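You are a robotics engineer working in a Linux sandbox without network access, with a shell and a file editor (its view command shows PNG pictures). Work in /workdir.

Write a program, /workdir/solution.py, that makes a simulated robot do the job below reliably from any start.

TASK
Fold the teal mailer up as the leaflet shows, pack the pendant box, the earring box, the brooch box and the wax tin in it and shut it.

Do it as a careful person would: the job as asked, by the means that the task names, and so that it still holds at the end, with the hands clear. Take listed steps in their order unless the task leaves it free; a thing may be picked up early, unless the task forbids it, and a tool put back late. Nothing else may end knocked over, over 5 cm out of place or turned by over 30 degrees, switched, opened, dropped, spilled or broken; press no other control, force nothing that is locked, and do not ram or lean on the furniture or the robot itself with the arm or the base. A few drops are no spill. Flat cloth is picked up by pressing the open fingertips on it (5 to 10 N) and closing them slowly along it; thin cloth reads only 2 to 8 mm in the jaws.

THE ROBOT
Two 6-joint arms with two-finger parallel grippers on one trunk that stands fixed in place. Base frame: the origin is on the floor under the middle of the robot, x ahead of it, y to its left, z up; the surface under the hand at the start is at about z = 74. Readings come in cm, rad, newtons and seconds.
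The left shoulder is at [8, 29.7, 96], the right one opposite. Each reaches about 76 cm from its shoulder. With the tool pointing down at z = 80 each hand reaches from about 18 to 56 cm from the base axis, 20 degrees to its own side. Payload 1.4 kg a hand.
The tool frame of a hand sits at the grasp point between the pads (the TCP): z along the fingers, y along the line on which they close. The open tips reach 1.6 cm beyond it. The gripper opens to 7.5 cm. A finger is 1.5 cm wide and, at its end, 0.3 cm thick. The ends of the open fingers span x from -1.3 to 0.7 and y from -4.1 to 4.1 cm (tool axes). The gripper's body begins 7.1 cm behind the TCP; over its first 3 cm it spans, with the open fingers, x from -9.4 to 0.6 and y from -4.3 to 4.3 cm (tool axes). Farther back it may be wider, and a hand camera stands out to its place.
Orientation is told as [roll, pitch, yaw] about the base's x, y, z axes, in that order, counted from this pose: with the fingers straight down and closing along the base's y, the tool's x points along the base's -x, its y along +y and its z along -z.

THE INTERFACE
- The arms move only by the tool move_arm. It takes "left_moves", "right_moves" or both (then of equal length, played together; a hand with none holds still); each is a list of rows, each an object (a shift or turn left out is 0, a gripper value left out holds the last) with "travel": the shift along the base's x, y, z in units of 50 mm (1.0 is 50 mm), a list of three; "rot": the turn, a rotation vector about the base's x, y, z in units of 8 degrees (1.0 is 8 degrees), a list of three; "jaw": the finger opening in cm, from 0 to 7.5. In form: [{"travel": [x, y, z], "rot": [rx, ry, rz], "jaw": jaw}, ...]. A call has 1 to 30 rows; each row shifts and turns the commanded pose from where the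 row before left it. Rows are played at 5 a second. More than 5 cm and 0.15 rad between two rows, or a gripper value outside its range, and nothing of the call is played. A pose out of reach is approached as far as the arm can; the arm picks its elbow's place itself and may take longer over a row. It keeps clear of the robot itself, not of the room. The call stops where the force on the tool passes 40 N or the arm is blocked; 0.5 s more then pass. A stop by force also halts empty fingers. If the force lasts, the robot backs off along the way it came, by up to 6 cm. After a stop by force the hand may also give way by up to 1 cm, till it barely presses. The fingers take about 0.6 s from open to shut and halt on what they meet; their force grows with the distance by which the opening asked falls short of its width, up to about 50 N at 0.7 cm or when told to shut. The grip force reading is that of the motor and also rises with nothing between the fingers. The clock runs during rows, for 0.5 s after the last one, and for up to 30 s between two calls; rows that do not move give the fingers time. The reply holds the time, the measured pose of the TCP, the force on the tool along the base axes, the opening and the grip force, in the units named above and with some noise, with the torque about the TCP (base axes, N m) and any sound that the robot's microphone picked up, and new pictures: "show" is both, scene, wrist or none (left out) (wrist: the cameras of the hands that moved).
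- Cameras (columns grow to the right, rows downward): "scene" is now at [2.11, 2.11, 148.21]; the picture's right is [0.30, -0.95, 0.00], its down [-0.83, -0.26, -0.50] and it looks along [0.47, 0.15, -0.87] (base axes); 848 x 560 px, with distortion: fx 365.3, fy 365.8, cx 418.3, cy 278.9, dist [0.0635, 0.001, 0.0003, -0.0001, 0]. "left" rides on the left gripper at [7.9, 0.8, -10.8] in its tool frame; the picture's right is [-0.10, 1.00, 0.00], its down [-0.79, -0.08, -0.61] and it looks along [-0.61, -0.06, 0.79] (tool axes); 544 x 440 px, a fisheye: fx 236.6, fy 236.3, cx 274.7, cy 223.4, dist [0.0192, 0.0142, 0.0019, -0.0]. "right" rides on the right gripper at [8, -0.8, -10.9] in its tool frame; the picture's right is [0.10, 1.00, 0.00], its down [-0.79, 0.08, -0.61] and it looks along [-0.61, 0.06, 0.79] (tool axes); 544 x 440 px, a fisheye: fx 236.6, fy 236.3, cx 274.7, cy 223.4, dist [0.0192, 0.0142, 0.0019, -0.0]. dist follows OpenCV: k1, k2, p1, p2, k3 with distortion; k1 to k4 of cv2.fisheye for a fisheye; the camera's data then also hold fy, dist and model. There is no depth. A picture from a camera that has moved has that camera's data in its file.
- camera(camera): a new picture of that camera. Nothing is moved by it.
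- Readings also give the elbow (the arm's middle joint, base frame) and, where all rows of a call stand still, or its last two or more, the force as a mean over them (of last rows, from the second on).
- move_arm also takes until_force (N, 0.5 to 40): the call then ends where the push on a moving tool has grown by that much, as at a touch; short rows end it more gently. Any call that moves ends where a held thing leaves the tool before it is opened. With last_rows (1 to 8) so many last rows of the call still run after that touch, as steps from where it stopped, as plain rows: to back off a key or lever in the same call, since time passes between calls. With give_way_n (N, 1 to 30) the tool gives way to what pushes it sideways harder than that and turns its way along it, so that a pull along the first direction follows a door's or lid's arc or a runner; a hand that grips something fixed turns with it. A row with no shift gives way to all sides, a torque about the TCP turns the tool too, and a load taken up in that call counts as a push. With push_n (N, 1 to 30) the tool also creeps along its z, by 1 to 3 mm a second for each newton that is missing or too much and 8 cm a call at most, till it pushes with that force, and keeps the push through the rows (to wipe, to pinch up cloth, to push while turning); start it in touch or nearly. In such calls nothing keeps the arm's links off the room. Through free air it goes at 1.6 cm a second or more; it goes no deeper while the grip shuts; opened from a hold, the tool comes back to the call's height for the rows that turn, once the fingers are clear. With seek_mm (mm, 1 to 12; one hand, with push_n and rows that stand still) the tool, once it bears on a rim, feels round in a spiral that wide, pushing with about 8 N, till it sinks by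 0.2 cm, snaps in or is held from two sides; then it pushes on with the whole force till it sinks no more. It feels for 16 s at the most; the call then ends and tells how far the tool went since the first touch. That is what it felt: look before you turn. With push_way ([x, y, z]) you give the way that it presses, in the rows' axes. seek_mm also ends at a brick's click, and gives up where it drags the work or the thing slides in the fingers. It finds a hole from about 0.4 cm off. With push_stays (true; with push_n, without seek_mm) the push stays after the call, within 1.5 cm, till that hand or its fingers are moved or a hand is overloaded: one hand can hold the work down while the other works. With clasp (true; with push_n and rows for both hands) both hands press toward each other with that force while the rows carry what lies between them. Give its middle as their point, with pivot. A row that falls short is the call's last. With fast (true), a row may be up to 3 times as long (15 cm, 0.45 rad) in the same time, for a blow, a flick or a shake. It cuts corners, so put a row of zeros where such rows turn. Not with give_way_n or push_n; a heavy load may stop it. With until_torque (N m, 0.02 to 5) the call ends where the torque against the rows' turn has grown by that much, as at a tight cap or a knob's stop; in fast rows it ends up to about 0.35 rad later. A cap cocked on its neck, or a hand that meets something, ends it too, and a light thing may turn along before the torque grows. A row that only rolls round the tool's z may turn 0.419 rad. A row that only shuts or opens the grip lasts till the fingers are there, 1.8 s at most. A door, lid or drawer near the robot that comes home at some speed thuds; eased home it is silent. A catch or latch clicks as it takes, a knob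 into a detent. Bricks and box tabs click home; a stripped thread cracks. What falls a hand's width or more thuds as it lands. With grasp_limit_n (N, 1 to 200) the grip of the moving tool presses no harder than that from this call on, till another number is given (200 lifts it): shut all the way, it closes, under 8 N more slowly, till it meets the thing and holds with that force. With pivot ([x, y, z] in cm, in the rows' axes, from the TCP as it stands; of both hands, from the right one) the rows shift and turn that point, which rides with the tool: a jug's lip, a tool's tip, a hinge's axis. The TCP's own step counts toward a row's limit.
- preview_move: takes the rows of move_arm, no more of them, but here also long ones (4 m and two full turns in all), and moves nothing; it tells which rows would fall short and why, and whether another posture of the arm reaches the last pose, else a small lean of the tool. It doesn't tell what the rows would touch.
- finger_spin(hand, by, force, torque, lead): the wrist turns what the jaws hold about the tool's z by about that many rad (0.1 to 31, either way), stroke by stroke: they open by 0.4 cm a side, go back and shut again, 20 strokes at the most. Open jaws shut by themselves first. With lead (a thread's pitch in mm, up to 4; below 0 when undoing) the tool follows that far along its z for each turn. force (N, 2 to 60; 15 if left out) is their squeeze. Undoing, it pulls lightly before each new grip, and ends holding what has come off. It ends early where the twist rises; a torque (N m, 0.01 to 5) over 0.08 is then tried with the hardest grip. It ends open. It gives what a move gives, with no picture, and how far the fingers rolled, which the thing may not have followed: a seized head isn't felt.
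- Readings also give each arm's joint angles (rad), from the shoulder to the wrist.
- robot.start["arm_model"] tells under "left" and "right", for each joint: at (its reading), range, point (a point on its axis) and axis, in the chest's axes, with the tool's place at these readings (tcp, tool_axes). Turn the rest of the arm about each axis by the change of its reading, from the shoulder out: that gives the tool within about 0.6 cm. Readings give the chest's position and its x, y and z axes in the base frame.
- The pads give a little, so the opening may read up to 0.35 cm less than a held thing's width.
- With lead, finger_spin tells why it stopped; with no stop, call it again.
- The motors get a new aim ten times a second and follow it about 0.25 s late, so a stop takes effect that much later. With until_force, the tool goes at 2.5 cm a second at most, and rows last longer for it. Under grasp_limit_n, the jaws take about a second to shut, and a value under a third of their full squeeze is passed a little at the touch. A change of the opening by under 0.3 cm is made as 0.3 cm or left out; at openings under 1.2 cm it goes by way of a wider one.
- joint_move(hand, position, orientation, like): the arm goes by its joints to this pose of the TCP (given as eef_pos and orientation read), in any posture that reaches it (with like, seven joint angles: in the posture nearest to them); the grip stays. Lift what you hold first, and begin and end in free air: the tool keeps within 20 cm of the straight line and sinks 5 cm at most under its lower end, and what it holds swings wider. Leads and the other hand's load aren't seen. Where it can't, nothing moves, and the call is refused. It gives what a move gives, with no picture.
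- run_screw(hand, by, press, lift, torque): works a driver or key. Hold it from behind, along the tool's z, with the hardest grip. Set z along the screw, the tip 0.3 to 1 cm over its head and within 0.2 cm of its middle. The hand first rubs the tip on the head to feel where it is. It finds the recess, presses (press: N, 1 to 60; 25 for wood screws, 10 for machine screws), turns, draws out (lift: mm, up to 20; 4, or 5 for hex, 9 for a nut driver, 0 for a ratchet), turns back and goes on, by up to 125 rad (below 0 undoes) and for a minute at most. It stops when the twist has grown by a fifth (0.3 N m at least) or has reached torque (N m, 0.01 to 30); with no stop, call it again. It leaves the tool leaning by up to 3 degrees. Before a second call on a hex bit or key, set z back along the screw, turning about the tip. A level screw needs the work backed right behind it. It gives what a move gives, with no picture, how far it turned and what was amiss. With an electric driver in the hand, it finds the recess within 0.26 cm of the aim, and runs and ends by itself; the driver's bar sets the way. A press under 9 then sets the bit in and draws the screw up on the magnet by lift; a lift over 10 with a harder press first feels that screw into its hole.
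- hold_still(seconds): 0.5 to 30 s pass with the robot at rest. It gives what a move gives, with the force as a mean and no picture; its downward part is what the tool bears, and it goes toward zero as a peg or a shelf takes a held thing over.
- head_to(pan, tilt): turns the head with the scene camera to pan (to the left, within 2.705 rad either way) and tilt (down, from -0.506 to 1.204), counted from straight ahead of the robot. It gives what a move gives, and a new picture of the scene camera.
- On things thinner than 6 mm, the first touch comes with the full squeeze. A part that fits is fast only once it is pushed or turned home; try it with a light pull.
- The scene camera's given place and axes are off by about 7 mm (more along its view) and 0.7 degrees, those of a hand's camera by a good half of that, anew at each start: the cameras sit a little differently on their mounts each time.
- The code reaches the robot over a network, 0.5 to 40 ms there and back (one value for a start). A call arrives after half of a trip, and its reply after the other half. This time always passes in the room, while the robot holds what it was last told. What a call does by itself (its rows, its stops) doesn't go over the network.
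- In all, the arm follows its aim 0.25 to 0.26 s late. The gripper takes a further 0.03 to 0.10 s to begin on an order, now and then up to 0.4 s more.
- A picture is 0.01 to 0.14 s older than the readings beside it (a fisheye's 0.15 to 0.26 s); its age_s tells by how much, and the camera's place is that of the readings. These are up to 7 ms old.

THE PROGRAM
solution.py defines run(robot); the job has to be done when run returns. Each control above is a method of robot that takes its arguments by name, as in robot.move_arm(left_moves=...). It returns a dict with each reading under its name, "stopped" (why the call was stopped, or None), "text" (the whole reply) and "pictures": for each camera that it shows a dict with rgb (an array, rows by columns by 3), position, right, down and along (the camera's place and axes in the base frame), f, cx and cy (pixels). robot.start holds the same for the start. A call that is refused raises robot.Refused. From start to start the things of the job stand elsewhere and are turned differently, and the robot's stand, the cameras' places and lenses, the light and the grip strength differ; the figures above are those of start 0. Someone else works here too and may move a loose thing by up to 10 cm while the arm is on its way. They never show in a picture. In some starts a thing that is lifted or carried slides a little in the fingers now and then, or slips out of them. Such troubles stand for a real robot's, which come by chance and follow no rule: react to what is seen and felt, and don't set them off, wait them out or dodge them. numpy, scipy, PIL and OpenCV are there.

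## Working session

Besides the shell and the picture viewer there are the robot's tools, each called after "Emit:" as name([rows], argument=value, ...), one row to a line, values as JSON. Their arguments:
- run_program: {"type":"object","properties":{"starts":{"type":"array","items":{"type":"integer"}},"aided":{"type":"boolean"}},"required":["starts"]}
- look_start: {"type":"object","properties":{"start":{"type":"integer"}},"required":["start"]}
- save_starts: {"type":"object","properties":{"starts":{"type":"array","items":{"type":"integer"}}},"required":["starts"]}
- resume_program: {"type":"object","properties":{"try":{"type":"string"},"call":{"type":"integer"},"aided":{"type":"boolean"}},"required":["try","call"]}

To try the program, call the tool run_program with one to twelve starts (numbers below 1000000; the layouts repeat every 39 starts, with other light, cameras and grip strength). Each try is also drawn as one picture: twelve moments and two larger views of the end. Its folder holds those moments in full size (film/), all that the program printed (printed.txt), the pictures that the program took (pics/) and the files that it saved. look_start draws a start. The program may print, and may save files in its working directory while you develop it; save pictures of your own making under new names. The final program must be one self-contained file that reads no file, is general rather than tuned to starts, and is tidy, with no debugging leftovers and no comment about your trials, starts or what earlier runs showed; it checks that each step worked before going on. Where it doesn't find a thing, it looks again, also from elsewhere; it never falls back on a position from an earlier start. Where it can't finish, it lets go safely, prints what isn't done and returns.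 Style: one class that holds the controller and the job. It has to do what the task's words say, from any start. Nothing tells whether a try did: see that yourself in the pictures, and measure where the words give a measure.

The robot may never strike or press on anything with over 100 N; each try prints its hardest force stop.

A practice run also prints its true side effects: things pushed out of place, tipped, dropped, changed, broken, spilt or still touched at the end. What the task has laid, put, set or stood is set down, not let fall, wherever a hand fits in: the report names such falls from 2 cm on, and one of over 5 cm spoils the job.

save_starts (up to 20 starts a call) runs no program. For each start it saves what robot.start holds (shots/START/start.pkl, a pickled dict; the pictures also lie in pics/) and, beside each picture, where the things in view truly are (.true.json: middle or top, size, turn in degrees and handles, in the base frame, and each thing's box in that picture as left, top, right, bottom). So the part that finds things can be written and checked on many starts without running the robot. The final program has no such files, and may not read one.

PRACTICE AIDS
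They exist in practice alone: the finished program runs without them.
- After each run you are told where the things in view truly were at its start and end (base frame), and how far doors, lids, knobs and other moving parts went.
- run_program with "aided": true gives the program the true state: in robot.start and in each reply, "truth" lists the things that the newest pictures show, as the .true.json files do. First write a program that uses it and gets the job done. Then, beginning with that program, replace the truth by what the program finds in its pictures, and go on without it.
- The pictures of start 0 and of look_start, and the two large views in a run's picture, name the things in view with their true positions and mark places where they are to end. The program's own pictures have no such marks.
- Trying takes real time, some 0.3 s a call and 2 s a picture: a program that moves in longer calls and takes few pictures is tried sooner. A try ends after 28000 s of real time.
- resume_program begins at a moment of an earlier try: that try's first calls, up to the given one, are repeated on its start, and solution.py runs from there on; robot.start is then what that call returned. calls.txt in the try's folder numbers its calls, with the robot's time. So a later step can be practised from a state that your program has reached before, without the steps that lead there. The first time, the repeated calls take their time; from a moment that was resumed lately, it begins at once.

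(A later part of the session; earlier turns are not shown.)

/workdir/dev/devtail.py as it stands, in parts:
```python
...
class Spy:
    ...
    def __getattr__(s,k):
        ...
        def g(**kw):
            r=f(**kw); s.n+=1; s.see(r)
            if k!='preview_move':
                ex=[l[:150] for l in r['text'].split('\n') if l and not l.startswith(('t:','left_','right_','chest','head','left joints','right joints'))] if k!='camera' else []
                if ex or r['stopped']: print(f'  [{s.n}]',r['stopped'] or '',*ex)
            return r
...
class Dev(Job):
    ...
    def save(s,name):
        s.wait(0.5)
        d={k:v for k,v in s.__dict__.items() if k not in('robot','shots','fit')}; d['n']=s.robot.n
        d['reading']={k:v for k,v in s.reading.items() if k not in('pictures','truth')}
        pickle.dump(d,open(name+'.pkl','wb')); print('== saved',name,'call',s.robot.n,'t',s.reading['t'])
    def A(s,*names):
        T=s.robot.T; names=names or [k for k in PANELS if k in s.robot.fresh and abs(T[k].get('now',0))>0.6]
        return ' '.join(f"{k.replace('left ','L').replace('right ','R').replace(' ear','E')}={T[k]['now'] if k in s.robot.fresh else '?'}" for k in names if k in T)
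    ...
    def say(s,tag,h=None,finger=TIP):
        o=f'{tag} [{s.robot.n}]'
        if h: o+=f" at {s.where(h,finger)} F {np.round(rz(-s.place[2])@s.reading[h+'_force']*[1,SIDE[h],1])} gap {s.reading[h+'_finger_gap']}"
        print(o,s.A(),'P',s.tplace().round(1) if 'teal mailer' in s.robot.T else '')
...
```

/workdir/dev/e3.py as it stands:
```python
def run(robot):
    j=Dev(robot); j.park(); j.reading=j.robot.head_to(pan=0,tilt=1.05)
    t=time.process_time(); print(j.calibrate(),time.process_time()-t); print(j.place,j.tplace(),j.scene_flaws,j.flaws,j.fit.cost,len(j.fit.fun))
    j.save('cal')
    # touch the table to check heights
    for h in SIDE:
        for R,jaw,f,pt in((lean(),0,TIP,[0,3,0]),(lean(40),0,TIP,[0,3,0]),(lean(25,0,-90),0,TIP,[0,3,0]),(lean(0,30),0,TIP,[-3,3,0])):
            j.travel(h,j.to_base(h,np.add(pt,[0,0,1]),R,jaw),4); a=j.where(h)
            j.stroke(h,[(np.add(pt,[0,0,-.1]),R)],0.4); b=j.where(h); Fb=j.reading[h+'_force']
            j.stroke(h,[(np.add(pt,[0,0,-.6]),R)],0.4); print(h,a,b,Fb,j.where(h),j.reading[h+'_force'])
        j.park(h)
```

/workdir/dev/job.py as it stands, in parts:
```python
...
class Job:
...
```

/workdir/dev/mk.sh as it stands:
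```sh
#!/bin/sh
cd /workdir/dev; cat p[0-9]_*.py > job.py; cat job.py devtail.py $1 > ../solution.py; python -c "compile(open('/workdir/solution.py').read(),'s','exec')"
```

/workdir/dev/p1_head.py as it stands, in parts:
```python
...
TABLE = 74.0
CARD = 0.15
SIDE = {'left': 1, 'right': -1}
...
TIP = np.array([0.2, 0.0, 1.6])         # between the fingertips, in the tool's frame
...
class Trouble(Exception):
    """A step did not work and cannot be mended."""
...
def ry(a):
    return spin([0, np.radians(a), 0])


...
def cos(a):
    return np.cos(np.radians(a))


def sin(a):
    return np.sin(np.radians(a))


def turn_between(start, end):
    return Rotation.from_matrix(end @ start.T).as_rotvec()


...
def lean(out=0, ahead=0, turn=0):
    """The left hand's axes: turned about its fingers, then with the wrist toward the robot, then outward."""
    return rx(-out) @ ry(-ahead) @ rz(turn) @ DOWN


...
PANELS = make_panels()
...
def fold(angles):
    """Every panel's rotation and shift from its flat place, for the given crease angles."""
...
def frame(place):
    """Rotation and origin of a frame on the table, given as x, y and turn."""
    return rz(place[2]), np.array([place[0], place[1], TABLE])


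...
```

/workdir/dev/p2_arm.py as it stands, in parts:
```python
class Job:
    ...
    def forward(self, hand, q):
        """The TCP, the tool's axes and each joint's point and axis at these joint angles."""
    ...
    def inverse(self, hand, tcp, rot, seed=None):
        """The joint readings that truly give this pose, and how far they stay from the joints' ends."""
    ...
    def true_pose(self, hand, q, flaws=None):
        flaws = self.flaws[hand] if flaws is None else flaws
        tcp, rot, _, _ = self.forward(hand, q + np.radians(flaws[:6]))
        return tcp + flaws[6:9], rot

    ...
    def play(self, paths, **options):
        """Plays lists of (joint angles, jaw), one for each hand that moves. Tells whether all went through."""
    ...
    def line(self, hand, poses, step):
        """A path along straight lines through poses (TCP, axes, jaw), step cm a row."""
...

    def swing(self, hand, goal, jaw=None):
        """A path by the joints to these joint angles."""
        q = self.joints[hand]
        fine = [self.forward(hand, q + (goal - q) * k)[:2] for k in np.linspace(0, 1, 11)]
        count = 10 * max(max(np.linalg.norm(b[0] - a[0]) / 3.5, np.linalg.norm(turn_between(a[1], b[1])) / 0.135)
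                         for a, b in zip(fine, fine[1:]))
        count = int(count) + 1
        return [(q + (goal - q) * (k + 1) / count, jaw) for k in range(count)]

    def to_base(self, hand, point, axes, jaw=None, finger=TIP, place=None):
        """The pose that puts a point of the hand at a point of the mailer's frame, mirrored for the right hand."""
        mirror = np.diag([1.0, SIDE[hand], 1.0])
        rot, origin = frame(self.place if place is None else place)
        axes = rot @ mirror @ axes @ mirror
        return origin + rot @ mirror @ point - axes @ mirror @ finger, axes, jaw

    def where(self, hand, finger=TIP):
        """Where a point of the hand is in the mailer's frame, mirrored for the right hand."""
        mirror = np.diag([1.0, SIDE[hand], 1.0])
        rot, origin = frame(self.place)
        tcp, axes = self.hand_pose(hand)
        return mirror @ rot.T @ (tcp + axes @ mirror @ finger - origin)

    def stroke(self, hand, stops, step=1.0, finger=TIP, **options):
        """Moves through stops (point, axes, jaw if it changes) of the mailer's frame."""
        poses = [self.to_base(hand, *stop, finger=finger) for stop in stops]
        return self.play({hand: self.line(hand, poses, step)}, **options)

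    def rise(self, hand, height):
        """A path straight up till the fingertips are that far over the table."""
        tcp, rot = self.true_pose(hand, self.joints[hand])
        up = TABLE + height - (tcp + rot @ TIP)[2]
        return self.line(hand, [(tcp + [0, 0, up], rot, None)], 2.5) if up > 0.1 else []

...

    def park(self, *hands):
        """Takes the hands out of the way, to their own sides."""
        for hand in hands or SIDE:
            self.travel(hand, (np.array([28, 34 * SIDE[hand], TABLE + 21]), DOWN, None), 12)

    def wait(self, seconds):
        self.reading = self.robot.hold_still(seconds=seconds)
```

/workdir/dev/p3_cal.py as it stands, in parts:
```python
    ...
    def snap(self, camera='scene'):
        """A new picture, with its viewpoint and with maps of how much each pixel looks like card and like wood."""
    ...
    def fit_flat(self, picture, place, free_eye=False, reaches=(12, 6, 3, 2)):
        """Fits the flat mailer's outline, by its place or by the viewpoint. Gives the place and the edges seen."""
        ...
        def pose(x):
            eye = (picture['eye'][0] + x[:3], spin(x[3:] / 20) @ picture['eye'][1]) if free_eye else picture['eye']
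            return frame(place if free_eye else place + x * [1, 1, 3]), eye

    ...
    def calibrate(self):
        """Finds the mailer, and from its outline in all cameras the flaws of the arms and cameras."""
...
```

Emit:
run_program(starts=[33], aided=true)

```text
start 33: the program crashed; ended at 57 s after 47 calls; force stops 0; side effects: none; picture: runs/018_start33/film.png
truly, at the start (base frame, cm): teal mailer middle [42.1, 2.7, 74.1], turned -84.0 degrees; pendant box middle [45.8, 27.1, 74.9], turned -30.0 degrees; teal mailer inside top [42.5, 2.7, 74.3], turned -84.0 degrees; earring box middle [59.0, -16.9, 74.9], turned -66.0 degrees; brooch box middle [55.1, -24.2, 74.9], turned 57.0 degrees; wax tin middle [47.3, 19.7, 74.8], turned -55.0 degrees; teal mailer right front ear middle [35.5, -8.7, 74.1], turned to -0.0 degrees (shut 90.0, open 0.0); teal mailer right outer wall middle [43.2, -8.8, 74.1], turned to -0.0 degrees (shut 90.0, open 0.0); teal mailer front wall middle [34.4, 1.9, 74.1], turned to 0.0 degrees (shut 90.0, open 0.0); teal mailer right wall top middle [43.5, -11.7, 74.1], turned to -0.0 degrees (shut 90.0, open 0.0); teal mailer right inner wall middle [43.8, -14.6, 74.1], turned to -0.0 degrees (shut 90.0, open 0.0); teal mailer right back ear middle [50.8, -7.2, 74.1], turned to 0.0 degrees (shut 90.0, open 0.0); teal mailer left front ear middle [33.5, 12.6, 74.1], turned to -0.0 degrees (shut 90.0, open 0.0); teal mailer back wall middle [49.9, 3.4, 74.1], turned to -0.0 degrees (shut 90.0, open 0.0); teal mailer left outer wall middle [41.0, 14.1, 74.1], turned to -0.0 degrees (shut 90.0, open 0.0); teal mailer right lid wing middle [58.5, -5.4, 74.1], turned to 0.0 degrees (shut 90.0, open 0.0)
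truly, at the end (base frame, cm): teal mailer middle [42.1, 2.7, 74.1], turned -84.0 degrees; pendant box middle [45.8, 27.1, 74.9], turned -30.0 degrees; teal mailer inside top [42.5, 2.7, 74.3], turned -84.0 degrees; earring box middle [59.0, -16.9, 74.9], turned -66.0 degrees; brooch box middle [55.1, -24.2, 74.9], turned 57.0 degrees; wax tin middle [47.3, 19.7, 74.8], turned -55.0 degrees; teal mailer back wall middle [49.9, 3.4, 74.1], turned to -0.0 degrees (shut 90.0, open 0.0); teal mailer front wall middle [34.4, 1.9, 74.1], turned to 0.0 degrees (shut 90.0, open 0.0); teal mailer right outer wall middle [43.2, -8.8, 74.1], turned to -0.0 degrees (shut 90.0, open 0.0); teal mailer right back ear middle [50.8, -7.2, 74.1], turned to 0.0 degrees (shut 90.0, open 0.0); teal mailer right front ear middle [35.5, -8.7, 74.1], turned to -0.0 degrees (shut 90.0, open 0.0); teal mailer right wall top middle [43.5, -11.7, 74.1], turned to -0.0 degrees (shut 90.0, open 0.0); teal mailer left outer wall middle [41.0, 14.1, 74.1], turned to -0.0 degrees (shut 90.0, open 0.0); teal mailer left back ear middle [48.7, 14.1, 74.1], turned to 0.0 degrees (shut 90.0, open 0.0); teal mailer left front ear middle [33.5, 12.6, 74.1], turned to -0.0 degrees (shut 90.0, open 0.0); teal mailer lid middle [57.5, 4.2, 74.1], turned to -0.0 degrees (shut 90.0, open 0.0)
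truly, parts that move: teal mailer right front ear turns from 90 (shut) to 0 (open) degrees: -0 at the start, -0 to -0 on the way, -0 at the end; teal mailer right outer wall turns from 90 (shut) to 0 (open) degrees: -0 at the start, -0 to -0 on the way, -0 at the end; teal mailer front wall turns from 90 (shut) to 0 (open) degrees: 0 at the start, 0 to 0 on the way, 0 at the end; teal mailer right wall top turns from 90 (shut) to 0 (open) degrees: -0 at the start, -0 to -0 on the way, -0 at the end; teal mailer right inner wall turns from 90 (shut) to 0 (open) degrees: -0 at the start, -0 to -0 on the way, -0 at the end; teal mailer right back ear turns from 90 (shut) to 0 (open) degrees: 0 at the start, 0 to 0 on the way, 0 at the end; teal mailer left front ear turns from 90 (shut) to 0 (open) degrees: -0 at the start, -0 to -0 on the way, -0 at the end; teal mailer back wall turns from 90 (shut) to 0 (open) degrees: -0 at the start, -0 to -0 on the way, -0 at the end
Traceback (most recent call last):
  File "solution.py", line 573, in run
    t=time.process_time(); print(j.calibrate(),time.process_time()-t); print(j.place,j.tplace(),j.scene_flaws,j.flaws,j.fit.cost,len(j.fit.fun))
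                                 ~~~~~~~~~~~^^
  File "solution.py", line 482, in calibrate
    self.park(hand)
    ~~~~~~~~~^^^^^^
  File "solution.py", line 340, in park
    self.travel(hand, (np.array([28, 34 * SIDE[hand], TABLE + 21]), DOWN, None), 12)
    ~~~~~~~~~~~^^^^^^^^^^^^^^^^^^^^^^^^^^^^^^^^^^^^^^^^^^^^^^^^^^^^^^^^^^^^^^^^^^^^^
  File "solution.py", line 329, in travel
    path = self.rise(hand, height)
  File "solution.py", line 320, in rise
    return self.line(hand, [(tcp + [0, 0, up], rot, None)], 2.5) if up > 0.1 else []
           ~~~~~~~~~^^^^^^^^^^^^^^^^^^^^^^^^^^^^^^^^^^^^^^^^^^^^
  File "solution.py", line 283, in line
    raise Trouble(f'the {hand} hand cannot reach {np.round(end)}')
<run_path>.Trouble: the right hand cannot reach [43. -0. 86.]
```

```bash
cd /workdir/dev; python - <<'EOF'
s=open('p2_arm.py').read()
a=s.index('    def swing('); b=s.index('    def to_base(')
s=s[:a]+'''    def swing(self, hand, goal, height, jaw=None):
        """A path by the joints to these joint angles, with the fingertips kept that far over the table."""
        q = self.joints[hand]
        fine = [self.forward(hand, q + (goal - q) * k)[:2] for k in np.linspace(0, 1, 11)]
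        count = 1 + int(10 * max(max(np.linalg.norm(b[0] - a[0]) / 3.5, np.linalg.norm(turn_between(a[1], b[1])) / 0.135)
                                 for a, b in zip(fine, fine[1:])))
        path = []
        for k in np.arange(1, count + 1) / count:
            now = q + (goal - q) * k
            tcp, rot = self.true_pose(hand, now)
            sag = TABLE + height - (tcp + rot @ TIP)[2]
            if sag > 0.3:
                raised, spare = self.inverse(hand, tcp + [0, 0, sag], rot, now)
                now = raised if spare > 0 else now
            path.append((now, jaw))
        return path

'''+s[b:]
a=s.index('    def rise('); b=s.index('    def park(')
s=s[:a]+'''    def above(self, hand, tcp, rot, height):
        """The pose over this one with the fingertips that high, drawn toward the shoulder as far as its reach asks."""
        up = max(0, TABLE + height - (tcp + rot @ TIP)[2])
        home = (self.arm[hand]['point'][0] - tcp) * [1, 1, 0]
        for back in (0, 1, 2, 3.5, 5, 7, 10):
            over = tcp + [0, 0, up] + back * home / np.linalg.norm(home)
            q, spare = self.inverse(hand, over, rot)
            if spare > 0.02:
                return (over, rot, None), q
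        raise Trouble(f'the {hand} hand cannot reach over {np.round(tcp)}')

    def travel(self, hand, pose, height=8.0):
        """Goes up to a free height, over to a pose and down to it."""
        over, _ = self.above(hand, *self.true_pose(hand, self.joints[hand]), height)
        _, goal = self.above(hand, *pose[:2], height)
        path = self.line(hand, [over], 2.5)
        self.joints[hand] = path[-1][0]
        path += self.swing(hand, goal, height, pose[2])
        self.joints[hand] = goal
        path += self.line(hand, [pose], 2.0)
        if not self.play({hand: path}):
            raise Trouble(f'the {hand} hand was stopped on its way: {self.reading["stopped"]}')

'''+s[b:]
open('p2_arm.py','w').write(s)
EOF
./mk.sh e3.py
```

```text
(no output)
```

Emit:
run_program(starts=[33], aided=true)

```text
start 33: the program ran to its end; ended at 121 s after 76 calls; force stops 0; side effects: none; picture: runs/019_start33/film.png
truly, at the start (base frame, cm): teal mailer middle [42.1, 2.7, 74.1], turned -84.0 degrees; pendant box middle [45.8, 27.1, 74.9], turned -30.0 degrees; teal mailer inside top [42.5, 2.7, 74.3], turned -84.0 degrees; earring box middle [59.0, -16.9, 74.9], turned -66.0 degrees; brooch box middle [55.1, -24.2, 74.9], turned 57.0 degrees; wax tin middle [47.3, 19.7, 74.8], turned -55.0 degrees; teal mailer right front ear middle [35.5, -8.7, 74.1], turned to -0.0 degrees (shut 90.0, open 0.0); teal mailer right outer wall middle [43.2, -8.8, 74.1], turned to -0.0 degrees (shut 90.0, open 0.0); teal mailer front wall middle [34.4, 1.9, 74.1], turned to 0.0 degrees (shut 90.0, open 0.0); teal mailer right wall top middle [43.5, -11.7, 74.1], turned to -0.0 degrees (shut 90.0, open 0.0); teal mailer right inner wall middle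 [43.8, -14.6, 74.1], turned to -0.0 degrees (shut 90.0, open 0.0); teal mailer right back ear middle [50.8, -7.2, 74.1], turned to 0.0 degrees (shut 90.0, open 0.0); teal mailer left front ear middle [33.5, 12.6, 74.1], turned to -0.0 degrees (shut 90.0, open 0.0); teal mailer back wall middle [49.9, 3.4, 74.1], turned to -0.0 degrees (shut 90.0, open 0.0); teal mailer left outer wall middle [41.0, 14.1, 74.1], turned to -0.0 degrees (shut 90.0, open 0.0); teal mailer right lid wing middle [58.5, -5.4, 74.1], turned to 0.0 degrees (shut 90.0, open 0.0)
truly, at the end (base frame, cm): teal mailer middle [42.2, 2.6, 74.2], turned -84.0 degrees; pendant box middle [45.8, 27.1, 74.9], turned -30.0 degrees; teal mailer inside top [42.6, 2.6, 74.3], turned -84.0 degrees; earring box middle [59.0, -16.9, 74.9], turned -66.0 degrees; brooch box middle [55.1, -24.2, 74.9], turned 57.0 degrees; wax tin middle [47.3, 19.7, 74.8], turned -55.0 degrees; teal mailer left inner wall middle [40.5, 19.9, 74.2], turned to -0.0 degrees (shut 90.0, open 0.0); teal mailer left wall top middle [40.8, 17.0, 74.2], turned to -0.0 degrees (shut 90.0, open 0.0); teal mailer left front ear middle [33.5, 12.5, 74.2], turned to 0.0 degrees (shut 90.0, open 0.0); teal mailer left outer wall middle [41.1, 14.0, 74.2], turned to 0.0 degrees (shut 90.0, open 0.0); teal mailer right inner wall middle [43.8, -14.7, 74.2], turned to 0.0 degrees (shut 90.0, open 0.0); teal mailer right front ear middle [35.6, -8.8, 74.2], turned to 0.0 degrees (shut 90.0, open 0.0); teal mailer right wall top middle [43.6, -11.9, 74.2], turned to 0.0 degrees (shut 90.0, open 0.0); teal mailer left back ear middle [48.8, 14.0, 74.2], turned to 0.0 degrees (shut 90.0, open 0.0); teal mailer right outer wall middle [43.3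, -8.9, 74.2], turned to 0.0 degrees (shut 90.0, open 0.0); teal mailer front wall middle [34.4, 1.8, 74.2], turned to 0.1 degrees (shut 90.0, open 0.0)
truly, parts that move: teal mailer right front ear turns from 90 (shut) to 0 (open) degrees: -0 at the start, -0 to -0 on the way, 0 at the end; teal mailer right outer wall turns from 90 (shut) to 0 (open) degrees: -0 at the start, -0 to -0 on the way, 0 at the end; teal mailer front wall turns from 90 (shut) to 0 (open) degrees: 0 at the start, 0 to 0.1 on the way, 0.1 at the end; teal mailer right wall top turns from 90 (shut) to 0 (open) degrees: -0 at the start, -0 to -0 on the way, 0 at the end; teal mailer right inner wall turns from 90 (shut) to 0 (open) degrees: -0 at the start, -0 to -0 on the way, 0 at the end; teal mailer right back ear turns from 90 (shut) to 0 (open) degrees: 0 at the start, 0 to 0 on the way, 0 at the end; teal mailer left front ear turns from 90 (shut) to 0 (open) degrees: -0 at the start, -0 to -0 on the way, 0 at the end; teal mailer back wall turns from 90 (shut) to 0 (open) degrees: -0 at the start, -0 to 0.1 on the way, 0.1 at the end
True 2.2876010190000002
[42.67  2.53  5.41] [42.14  2.7   5.52] [-0.12  0.1  -0.07  0.14 -0.24  0.04] {'left': array([ 0.25,  0.36, -0.36, -0.64,  0.68,  0.62,  0.01, -0.07, -0.04,  0.45,  0.11, -0.4 , -0.27,  0.06,  0.08]), 'right': array([ 0.09,  0.29,  0.1 , -1.19,  1.15, -0.9 ,  0.  ,  0.05,  0.06,  0.62, -0.13, -0.36,  0.36, -0.47, -0.02])} 77.16233559068806 3395
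== saved cal call 50 t 66.5
left [0.01 2.9  1.1 ] [0.13 2.92 0.15] [3.5, -2.1, 5.9] [0.02 2.87 0.06] [3.4, -1.2, 12.0]
left [0.01 3.03 1.02] [-0.07  2.91  0.25] [-1.7, 1.4, 4.7] [-0.06  2.62  0.16] [-1.9, 3.2, 7.4]
left [-0.02  3.05  1.03] [-0.08  3.07  0.25] [0.0, 1.1, 8.7] [-0.11  3.07  0.1 ] [-4.0, 5.2, 19.9]
left [-3.07  2.91  0.94] [-3.03  3.05  0.25] [-4.6, 2.0, 12.0] [-3.01  3.12  0.11] [-8.5, 2.2, 25.7]
right [0.06 2.92 1.25] [-0.03  2.96  0.14] [-4.3, -4.2, 1.8] [-0.05  2.99  0.08] [-3.0, -2.8, 6.6]
right [0.   3.09 1.16] [-0.07  3.01  0.24] [-2.1, -1.4, 2.6] [-0.09  2.81  0.16] [-1.3, -2.9, 4.9]
right [-0.02  3.05  1.1 ] [-0.    3.04  0.26] [1.4, 0.0, 7.1] [-0.06  3.04  0.15] [-2.6, -2.0, 14.2]
right [-2.91  3.    1.13] [-2.89  3.11  0.3 ] [-2.9, -0.3, 9.2] [-2.9   3.14  0.18] [-5.3, -2.8, 19.2]
```

```bash
cd /workdir/dev; cat > e4.py <<'EOF'
def run(robot):
    j=Dev(robot,'019_start33/cal'); j.snap(); L,R='left','right'
    for pt in([-12.5,4,0],[-8,4,0]):
        j.travel(L,j.to_base(L,np.add(pt,[0,0,1]),lean(),0),3); j.stroke(L,[(np.add(pt,[0,0,-.3]),lean())],0.4); print('touch',j.where(L),j.reading['left_force'])
    j.stroke(L,[([-12,4,3],lean(20,0,-90),7.5)],2)
    H=lean(25,0,-90); j.travel(R,j.to_base(R,[3,-2,1],H,0),4); j.stroke(R,[([3,-2,-.7],H)],.4); j.say('hold',R); j.snap(); j.save('hold')
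    f=np.array([0.2,3.75,1.6])
    for tilt,out,push,rows in((8,0,1.2,1),(8,0,1.2,8),(8,0,2.2,2),(15,0,1.2,2),(8,20,1.2,2),(25,0,1.2,2)):
        Rr=ry(-tilt)@lean(out,0,-90); f=np.array([0.2,-3.75,1.6])
        if (Rr@f)[0]>(Rr@(f*[1,-1,1]))[0]: f=f*[1,-1,1]
        j.stroke(L,[([-11.5,4.5,2],Rr,7.5),([-11.5,4.5,-.35],Rr)],.8,f); z=j.where(L,f)[2]
        j.stroke(L,[([-11.5,4.5,z-.05],Rr),([-10.5+push,4.5,z-.05],Rr)],.5,f); j.say(f'T{tilt} o{out} p{push} r{rows} z{z:.2f}',L,f)
        j.stroke(L,[([-10.1+push,4.5,z+2],Rr)],2.05/rows,f); j.say('   up',L,f)
        j.stroke(L,[([-12,4.5,z+2.2],Rr)],1,f); j.say('   rest')
        j.stroke(L,[([-12,4.5,3.5],Rr),([-9,4.5,3.5],Rr),([-9,4.5,-.1],Rr)],1.5,f); j.wait(3); j.stroke(L,[([-9,4.5,2],Rr)],1.5,f); print('   flat',j.A('front'))
EOF
./mk.sh e4.py; sed -n 49,52p ../runs/019_start33/calls.txt | cut -c1-150
```

```text
49 64.5 s camera
50 66.5 s hold_still
51 70.3 s move_arm
52 71.5 s move_arm
```

Emit:
resume_program(try="019_start33", call=50, aided=true)

```text
start 33: the program ran to its end; ended at 147 s after 52 calls; force stops 1, the hardest at 46 N; side effects: mailer is still touched; picture: runs/020_start33/film.png
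truly, at the start (base frame, cm): teal mailer middle [42.1, 2.7, 74.1], turned -84.0 degrees; pendant box middle [45.8, 27.1, 74.9], turned -30.0 degrees; teal mailer inside top [42.5, 2.7, 74.3], turned -84.0 degrees; earring box middle [59.0, -16.9, 74.9], turned -66.0 degrees; brooch box middle [55.1, -24.2, 74.9], turned 57.0 degrees; wax tin middle [47.3, 19.7, 74.8], turned -55.0 degrees; teal mailer right front ear middle [35.5, -8.7, 74.1], turned to -0.0 degrees (shut 90.0, open 0.0); teal mailer right outer wall middle [43.2, -8.8, 74.1], turned to -0.0 degrees (shut 90.0, open 0.0); teal mailer front wall middle [34.4, 1.9, 74.1], turned to 0.0 degrees (shut 90.0, open 0.0); teal mailer right wall top middle [43.5, -11.7, 74.1], turned to -0.0 degrees (shut 90.0, open 0.0); teal mailer right inner wall middle [43.8, -14.6, 74.1], turned to -0.0 degrees (shut 90.0, open 0.0); teal mailer right back ear middle [50.8, -7.2, 74.1], turned to 0.0 degrees (shut 90.0, open 0.0); teal mailer left front ear middle [33.5, 12.6, 74.1], turned to -0.0 degrees (shut 90.0, open 0.0); teal mailer back wall middle [49.9, 3.4, 74.1], turned to -0.0 degrees (shut 90.0, open 0.0); teal mailer left outer wall middle [41.0, 14.1, 74.1], turned to -0.0 degrees (shut 90.0, open 0.0); teal mailer right lid wing middle [58.5, -5.4, 74.1], turned to 0.0 degrees (shut 90.0, open 0.0)
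truly, at the end (base frame, cm): teal mailer middle [42.5, 1.1, 74.1], turned -83.0 degrees; pendant box middle [45.8, 27.1, 74.9], turned -30.0 degrees; teal mailer inside top [42.9, 1.1, 74.3], turned -83.0 degrees; earring box middle [59.0, -16.9, 74.9], turned -66.0 degrees; brooch box middle [55.1, -24.2, 74.9], turned 57.0 degrees; wax tin middle [47.3, 19.7, 74.8], turned -55.0 degrees; teal mailer back wall middle [50.3, 2.0, 74.2], turned to 0.0 degrees (shut 90.0, open 0.0); teal mailer left front ear middle [33.7, 10.9, 74.2], turned to 0.1 degrees (shut 90.0, open 0.0); teal mailer front wall middle [34.8, 0.2, 74.2], turned to -0.0 degrees (shut 90.0, open 0.0); teal mailer left back ear middle [48.9, 12.6, 74.2], turned to 0.1 degrees (shut 90.0, open 0.0); teal mailer left outer wall middle [41.2, 12.5, 74.2], turned to 0.0 degrees (shut 90.0, open 0.0); teal mailer left wall top middle [40.8, 15.5, 74.2], turned to -0.0 degrees (shut 90.0, open 0.0); teal mailer lid middle [57.8, 2.8, 74.2], turned to -0.0 degrees (shut 90.0, open 0.0); teal mailer left inner wall middle [40.5, 18.3, 74.2], turned to -0.0 degrees (shut 90.0, open 0.0); teal mailer left lid wing middle [56.8, 12.4, 74.2], turned to 0.0 degrees (shut 90.0, open 0.0); teal mailer right back ear middle [51.3, -8.7, 74.2], turned to 0.0 degrees (shut 90.0, open 0.0)
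truly, parts that move: teal mailer right front ear turns from 90 (shut) to 0 (open) degrees: -0 at the start, -0 to 0.2 on the way, 0.2 at the end; teal mailer right outer wall turns from 90 (shut) to 0 (open) degrees: -0 at the start, -0 to -0 on the way, 0 at the end; teal mailer front wall turns from 90 (shut) to 0 (open) degrees: 0 at the start, -0.2 to 0 on the way, -0 at the end; teal mailer right wall top turns from 90 (shut) to 0 (open) degrees: -0 at the start, -0 to -0 on the way, -0 at the end; teal mailer right inner wall turns from 90 (shut) to 0 (open) degrees: -0 at the start, -0 to -0 on the way, -0 at the end; teal mailer right back ear turns from 90 (shut) to 0 (open) degrees: 0 at the start, 0 to 0 on the way, 0 at the end; teal mailer left front ear turns from 90 (shut) to 0 (open) degrees: -0 at the start, -0 to 0.1 on the way, 0.1 at the end; teal mailer back wall turns from 90 (shut) to 0 (open) degrees: -0 at the start, -0 to 0.1 on the way, 0 at the end
46 N
   up [84] at [-9.64  4.64  0.62] F [-1. -1. -1.] gap 7.47  P [42.3  0.9  7.2]
  [85]  stops so far: 1, the hardest at 46 N
   rest [85]  P [42.3  0.9  7.2]
  [86]  left hand out of reach, approached as far as the arm can: row 2 (row 2: the arm would meet the other arm; short by 1.0 cm and 0.0 rad) stops so far: 1, the hardest at 46 N
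  [87]  stops so far: 1, the hardest at 46 N
  [88]  left hand out of reach, approached as far as the arm can: row 1 (row 1: the arm would meet the other arm; short by 1.4 cm and 0.0 rad) stops so far: 1, the hardest at 46 N
   flat front=-0.1
  [89]  left hand out of reach, approached as far as the arm can: row 1 (row 1: the arm would meet the other arm; short by 0.5 cm and 0.087 rad) stops so far: 1, the hardest at 46 N
  [90]  left hand out of reach, approached as far as the arm can: row 1 (row 1: the arm would meet the other arm; short by 0.2 cm and 0.087 rad) stops so far: 1, the hardest at 46 N
T8 o20 p1.2 r2 z3.45 [90] at [-11.23   4.26   3.45] F [ 0. -1.  0.] gap 7.47  P [42.3  0.9  7.2]
  [91]  left hand out of reach, approached as far as the arm can: row 1 (row 1: the arm would meet the other arm; short by 0.8 cm and 0.087 rad) stops so far: 1, the hardest at 46 N
   up [91] at [-11.23   4.26   3.46] F [ 0. -1. -1.] gap 7.47  P [42.3  0.9  7.2]
  [92]  left hand out of reach, approached as far as the arm can: row 1 (row 1: the arm would meet the other arm; short by 0.5 cm and 0.087 rad) stops so far: 1, the hardest at 46 N
   rest [92]  P [42.3  0.9  7.2]
  [93]  left hand out of reach, approached as far as the arm can: row 1 (row 1: the arm would meet the other arm; short by 0.3 cm and 0.087 rad) stops so far: 1, the hardest at 46 N
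  [94]  stops so far: 1, the hardest at 46 N
  [95]  left hand out of reach, approached as far as the arm can: row 1 (row 1: the arm would meet the other arm; short by 0.8 cm and 0.087 rad) stops so far: 1, the hardest at 46 N
   flat front=-0.0
  [96]  stops so far: 1, the hardest at 46 N
  [97]  stops so far: 1, the hardest at 46 N
T25 o0 p1.2 r2 z-0.02 [97] at [-11.2    4.7   -0.03] F [-9. -1. 12.] gap 7.5  P [42.3  0.9  7.2]
  [98]  stops so far: 1, the hardest at 46 N
   up [98] at [-9.03  4.45  1.9 ] F [-0. -1. -2.] gap 7.47  P [42.5  1.1  6.6]
  [99]  stops so far: 1, the hardest at 46 N
   rest [99]  P [42.5  1.1  6.6]
  [100]  stops so far: 1, the hardest at 46 N
  [101]  stops so far: 1, the hardest at 46 N
  [102]  stops so far: 1, the hardest at 46 N
   flat front=-0.0
```

```bash
cd /workdir; head -12 runs/020_start33/printed.txt | cut -c1-260; ls runs/020_start33/film
```

```text
touch [-12.51   3.98  -0.12] [-0.6, 0.7, 5.9]
touch [-8.02  3.99  0.14] [0.2, 1.2, 7.3]
hold [58] at [ 2.91 -2.06  0.2 ] F [-1.  2. 13.] gap 0.0  P [41.7  0.9  8.1]
== saved hold call 60 t 84.5
  [61]  left hand out of reach, approached as far as the arm can: row 4 (row 4: the arm would meet the other arm; short by 0.7 cm and 0.07 rad)
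  [62]  left hand out of reach, approached as far as the arm can: row 1 (row 1: the arm would meet the other arm; short by 0.5 cm and 0.035 rad)
T8 o0 p1.2 r1 z2.67 [62] at [-13.9    4.16   2.67] F [-1.  1.  0.] gap 7.47  P [41.7  0.9  8.1]
  [63]  left hand out of reach, approached as far as the arm can: row 1 (row 1: the arm would meet the other arm; short by 1.9 cm and 0.07 rad)
   up [63] at [-13.9    4.16   2.67] F [-1.  1.  2.] gap 7.47  P [41.7  0.9  8.1]
  [64]  left hand out of reach, approached as far as the arm can: row 1 (row 1: the arm would meet the other arm; short by 0.7 cm and 0.052 rad)
   rest [64]  P [41.7  0.9  8.1]
  [65]  left hand out of reach, approached as far as the arm can: row 1 (row 1: the arm would meet the other arm; short by 1.1 cm and 0.105 rad)
00_0s.png
01_13s.png
02_27s.png
03_45s.png
04_59s.png
05_67s.png
06_82s.png
07_89s.png
08_100s.png
09_118s.png
10_135s.png
11_147s.png
```

View /workdir/runs/020_start33/film.png

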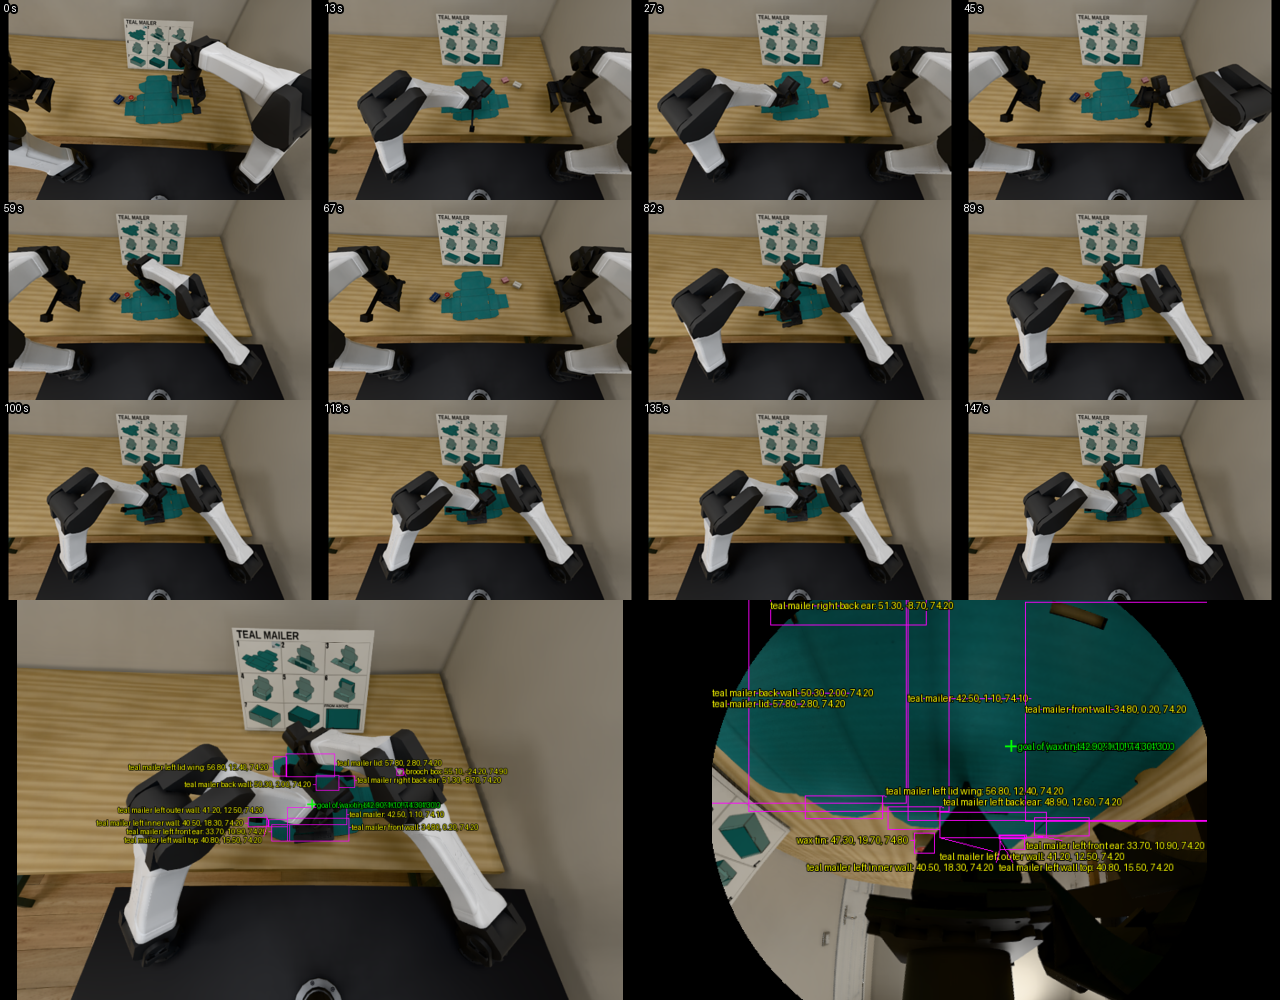

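```bash
cd /workdir/dev; sed -i 's/^CARD = 0.15/CARD = 0.3/' p1_head.py
./mk.sh e4.py; cat > geo.py <<'EOF'
import pickle,numpy as np,cv2
from job import *
from scipy.spatial import cKDTree, ConvexHull
np.set_printoptions(precision=1,suppress=True,linewidth=200)
class FR:
    start=pickle.load(open('/workdir/shots/33/start.pkl','rb'))
J=Job(FR); J.place=np.array([42.,0,0])
def hull_pts(V,ds=0.45):
    V=np.array(V,float); out=[]
    for a,b,c in V[ConvexHull(V).simplices]:
        n=int(max(np.linalg.norm(b-a),np.linalg.norm(c-a),np.linalg.norm(c-b))/ds)+1
        i,k=np.mgrid[:n+1,:n+1].reshape(2,-1); m=i+k<=n; out.append(a+np.outer(i[m]/n,b-a)+np.outer(k[m]/n,c-a))
    P=np.vstack(out); return P[np.unique(np.round(P/(ds*.7)),axis=0,return_index=True)[1]]
def box(x,y,z): return [(a,b,c) for a in x for b in y for c in z]
PROF=[(0.7,1.6),(-0.3,1.6),(-1.2,0.6),(-3.5,-2),(-6.2,-4.2),(-9.5,-5.5),(0.7,-5.5)]
th=lambda z:0.25+(1.6-z)*0.25
def slab(p): return hull_pts([(x,y,z) for x,z in p for y in(0,th(z))],.35)
FING=np.vstack([slab([(0.7,1.6),(-.3,1.6),(-3.5,-2),(.7,-2)]),slab([(.7,-2),(-3.5,-2),(-6.2,-4.2),(.7,-4.2)]),slab([(.7,-4.2),(-6.2,-4.2),(-9.5,-5.5),(.7,-5.5)]),hull_pts(box((-9.5,.7),(0,2.0),(-5.5,-7.1)),.6)])
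cyl=lambda c,r,z0,z1:[(c+r*cos(a),r*sin(a),z) for a in range(0,360,30) for z in(z0,z1)]
BODY=np.vstack([hull_pts(box((-9.4,.6),(-4.3,4.3),(-7.1,-9.3)),.7),hull_pts(cyl(-4.4,3,-9,-17),.8)])
CAM=np.vstack([hull_pts(box((6.6,9.6),(-1.4,1.4),(-9.6,-12.8)),.7),hull_pts(box((-2,7),(-.5,.5),(-11,-12)),.7)])
def sph(c,r,n=60):
    k=np.arange(n)+.5; ph=np.arccos(1-2*k/n); t=np.pi*(1+5**.5)*k
    return c+r*np.c_[np.cos(t)*np.sin(ph),np.sin(t)*np.sin(ph),np.cos(ph)]
def caps(a,b,r): return np.vstack([sph(a+(b-a)*k,r) for k in np.linspace(0,1,int(np.linalg.norm(b-a)/2)+2)])
def parts(h,pose,q=None):
    tcp,R,jaw=pose; jaw=jaw or 0; q,sp=J.inverse(h,tcp,R); _,_,P,A=J.forward(h,q)
    W=P[5]+A[5]*((P[4]-P[5])@A[5]); o=(P[4]-W)/np.linalg.norm(P[4]-W)
    d={'fA':(FING+[0,jaw/2,0])@R.T+tcp,'fB':((FING+[0,jaw/2,0])*[1,-1,1])@R.T+tcp,'body':BODY@R.T+tcp,'cam':(CAM+[0,.8*SIDE[h],0])@R.T+tcp,
       'wrist':np.vstack([caps(W,W+o*5.5,3.2),caps(W+o*4,P[3]+o*1,3.2),caps(P[3]-A[3]*1,P[3]+A[3]*1,3.6)]),'fore':caps(P[2],P[3],3.6),'upper':caps(P[1],P[2],4.8)}
    return d,sp,q
def panel_d(X,name,poses):
    rot,sh=poses[name]; F,O=frame(J.place); L=((X-O)@F-sh)@rot; poly=PANELS[name][3]
    a=poly[None]; b=np.roll(poly,-1,0)[None]; p=L[:,None,:2]
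    t=np.clip(((p-a)*(b-a)).sum(2)/((b-a)**2).sum(2),0,1); d=np.linalg.norm(p-a-t[...,None]*(b-a),axis=2).min(1)
    ins=(((a[...,1]>p[...,1])!=(b[...,1]>p[...,1]))&(p[...,0]<a[...,0]+(p[...,1]-a[...,1])*(b[...,0]-a[...,0])/(b[...,1]-a[...,1]+1e-12))).sum(1)%2==1
    return np.hypot(np.where(ins,0,d),L[:,2]-CARD/2)-CARD/2
def both(**k):
    o={}
    for n,v in k.items():
        n=n.replace('_',' ')
        if n in PANELS: o[n]=v
        else: o['left '+n]=v; o['right '+n]=v
    return o
def check(L=None,R=None,angles={},lim=1.0,skip=(),tag=''):
    poses=fold(angles); out=[]; D={}
    for h,p in(('left',L),('right',R)):
        if p is None: continue
        d,sp,q=parts(h,p); D[h]=d; s=f'{h[0].upper()}: spare {sp:.2f}'
        for k in('fA','fB','body','cam','wrist'):
            z=d[k][:,2].min()-TABLE
            if z<lim and k[0]!='f': s+=f' {k}/table {z:.1f}'
            m=d[k][:,0]<20.5
            if m.any() and d[k][m,2].min()<84: s+=f' {k}/plate z{d[k][m,2].min():.1f}'
        for n in PANELS:
            if n in skip: continue
            c=min((panel_d(d[k],n,poses).min(),k) for k in('fA','fB','body','cam','wrist'))
            if c[0]<lim: s+=f' {c[1]}/{n} {c[0]:.1f}'
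        out.append(s)
    if len(D)==2:
        t={k:cKDTree(v) for k,v in D['right'].items()}
        c=min((t[b].query(D['left'][a][::2])[0].min(),a,b) for a in D['left'] for b in t); out.append('LR %.1f %s/%s'%c)
    print(tag,' | '.join(out)); return D
def view(D,angles,size=430,c=(2,0,7),sc=9):
    F,O=frame(J.place); poses=fold(angles); ims=[]
    for Rv in(np.array([[0,-1,0],[-1,0,0],[0,0,1.]]),np.array([[0,-1,0],[0,0,-1],[-1,0,0.]]),np.array([[-1,0,0],[0,0,-1],[0,1,0.]])):
        im=np.full((size,size,3),255,np.uint8); pr=lambda X:(((X-c)@Rv.T)[:,:2]*sc+size/2).astype(np.int32)
        for h,col in(('left',(200,60,60)),('right',(60,60,200))):
            for k,X in D.get(h,{}).items():
                for p in pr((X-O)@F): cv2.circle(im,tuple(map(int,p)),0,col if k[0]!='f' or k=='fore' else (0,0,0))
        for n in PANELS:
            rot,sh=poses[n]; cv2.polylines(im,[pr(np.c_[PANELS[n][3],np.full(len(PANELS[n][3]),CARD/2)]@rot.T+sh)],True,(0,150,0),1)
        ims.append(im)
    return np.hstack(ims)
def P(h,pt,R,jaw=0,finger=TIP): return J.to_base(h,np.array(pt,float),R,jaw,finger)
EOF
cat > /tmp/g.py <<'EOF'
import sys; sys.path.insert(0,'/workdir/dev')
from geo import *
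J.place=np.array([42.6,2.5,5.4]); f=np.array([.2,3.75,1.6]); print((lean(0,0,-90)@f),lean(0,0,-90))
H=P('right',[2.9,-2,.2],lean(25,0,-90))
D=check(P('left',[-13.9,4.16,2.67],ry(-5)@lean(0,0,-90),7.5,f*[1,-1,1]),H,tag='blocked')
check(P('left',[-11.23,4.26,3.45],ry(-8)@lean(15,0,-90),7.5,f*[1,-1,1]),H,tag='blocked')
check(P('left',[-9,4.5,0],ry(-25)@lean(0,0,-90),7.5,f*[1,-1,1]),H,tag='free')
cv2.imwrite('/tmp/m.png',view(D,{})[...,::-1])
EOF
python /tmp/g.py
```

```text
[ 3.8  0.2 -1.6] [[-0.  1.  0.]
 [ 1.  0.  0.]
 [ 0.  0. -1.]]
blocked L: spare 0.88 | R: spare 0.82 fA/floor -0.1 | LR 1.2 wrist/fore
blocked L: spare 1.02 | R: spare 0.82 fA/floor -0.1 | LR 1.3 wrist/fore
free L: spare 1.08 fB/front -0.1 | R: spare 0.82 fA/floor -0.1 | LR 1.6 fA/body
```

View /tmp/m.png

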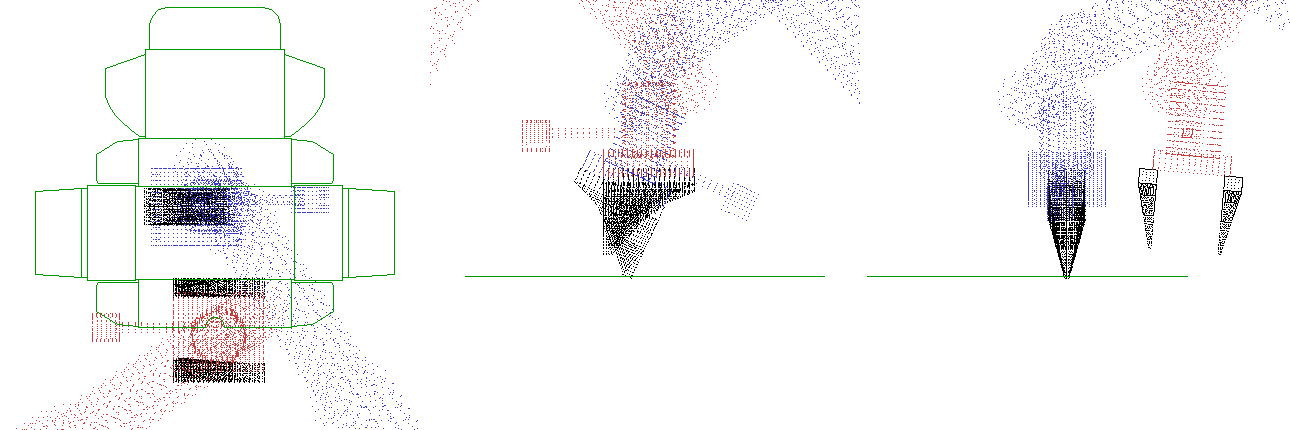

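```bash
cd /workdir/dev; sed -i "s/if l and not l.startswith(('t:',/if l and not l.startswith(('stops so far','t:',/" devtail.py
cat > /tmp/g.py <<'EOF'
import sys; sys.path.insert(0,'/workdir/dev')
from geo import *
J.place=np.array([42.6,2.5,5.4]); f=np.array([.2,-3.75,1.6])
for hp,H in(([3,0,.3],lean(45,0,-90)),([3,0,.3],lean(50,0,0)),([3,-2,.3],lean(50,0,0))):
  for out in(0,20): check(P('left',[-9,5,0],ry(-8)@lean(out,0,-90),7.5,f),P('right',hp,H),tag=str((hp,out)))
EOF
python /tmp/g.py
cat > e4.py <<'EOF'
def run(robot):
    j=Dev(robot); j.park(); j.reading=j.robot.head_to(pan=0,tilt=1.05); j.calibrate(); j.save('cal'); L,R='left','right'
    H=lean(45,0,-90); j.travel(R,j.to_base(R,[3,0,1.2],H,0),4); j.stroke(R,[([3,0,-.5],H)],.4); j.say('hold',R); j.snap(); j.save('hold')
    f=np.array([0.2,-3.75,1.6]); first=True
    for tilt,out,push,rows in((8,0,1.2,1),(8,0,1.2,8),(8,0,2.2,2),(15,0,1.2,2),(8,20,1.2,2),(25,0,1.2,2),(8,0,.7,2)):
        Rr=ry(-tilt)@lean(out,0,-90); j.place=j.fit_flat(j.snap(),j.place)[0]
        if first: j.travel(L,j.to_base(L,[-11.5,5,2],Rr,7.5,f),4); first=False
        j.stroke(L,[([-11.5,5,2],Rr,7.5),([-11.5,5,-.3],Rr)],.8,f); z=j.where(L,f)[2]
        j.stroke(L,[([-11.5,5,z+.1],Rr),([-10.5+push,5,z+.1],Rr)],.5,f); j.say(f'T{tilt} o{out} p{push} r{rows} z{z:.2f}',L,f)
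        j.stroke(L,[([-10.5+push,5,z-.2],Rr)],.5,f); print('   dn',j.where(L,f))
        j.stroke(L,[([-10.1+push,5,z+2],Rr)],2.25/rows,f); j.say('   up',L,f)
        j.stroke(L,[([-12,5,z+2.2],Rr)],1,f); print('   rest',j.A('front'))
        j.stroke(L,[([-12,5,3.5],Rr),([-9,5,3.5],Rr),([-9,5,.1],Rr)],1.5,f); j.wait(3); j.stroke(L,[([-9,5,2],Rr)],1.5,f); print('   flat',j.A('front'))
EOF
./mk.sh e4.py
```

```text
([3, 0, 0.3], 0) L: spare 0.97 fA/floor 0.7 fB/front -0.1 | R: spare 0.84 fA/floor -0.1 | LR 0.2 fA/body
([3, 0, 0.3], 20) L: spare 0.96 fA/floor 0.6 fB/front -0.1 | R: spare 0.84 fA/floor -0.1 | LR 0.1 fA/body
([3, 0, 0.3], 0) L: spare 0.97 fA/floor 0.7 fB/front -0.1 | R: spare 0.72 fB/floor -0.1 fB/back 0.6 | LR 3.2 fA/body
([3, 0, 0.3], 20) L: spare 0.96 fA/floor 0.6 fB/front -0.1 | R: spare 0.72 fB/floor -0.1 fB/back 0.6 | LR 4.7 fA/body
([3, -2, 0.3], 0) L: spare 0.97 fA/floor 0.7 fB/front -0.1 | R: spare 0.73 fB/floor -0.1 fB/back 0.6 | LR 1.7 fA/cam
([3, -2, 0.3], 20) L: spare 0.96 fA/floor 0.6 fB/front -0.1 | R: spare 0.73 fB/floor -0.1 fB/back 0.6 | LR 3.9 fA/body
```

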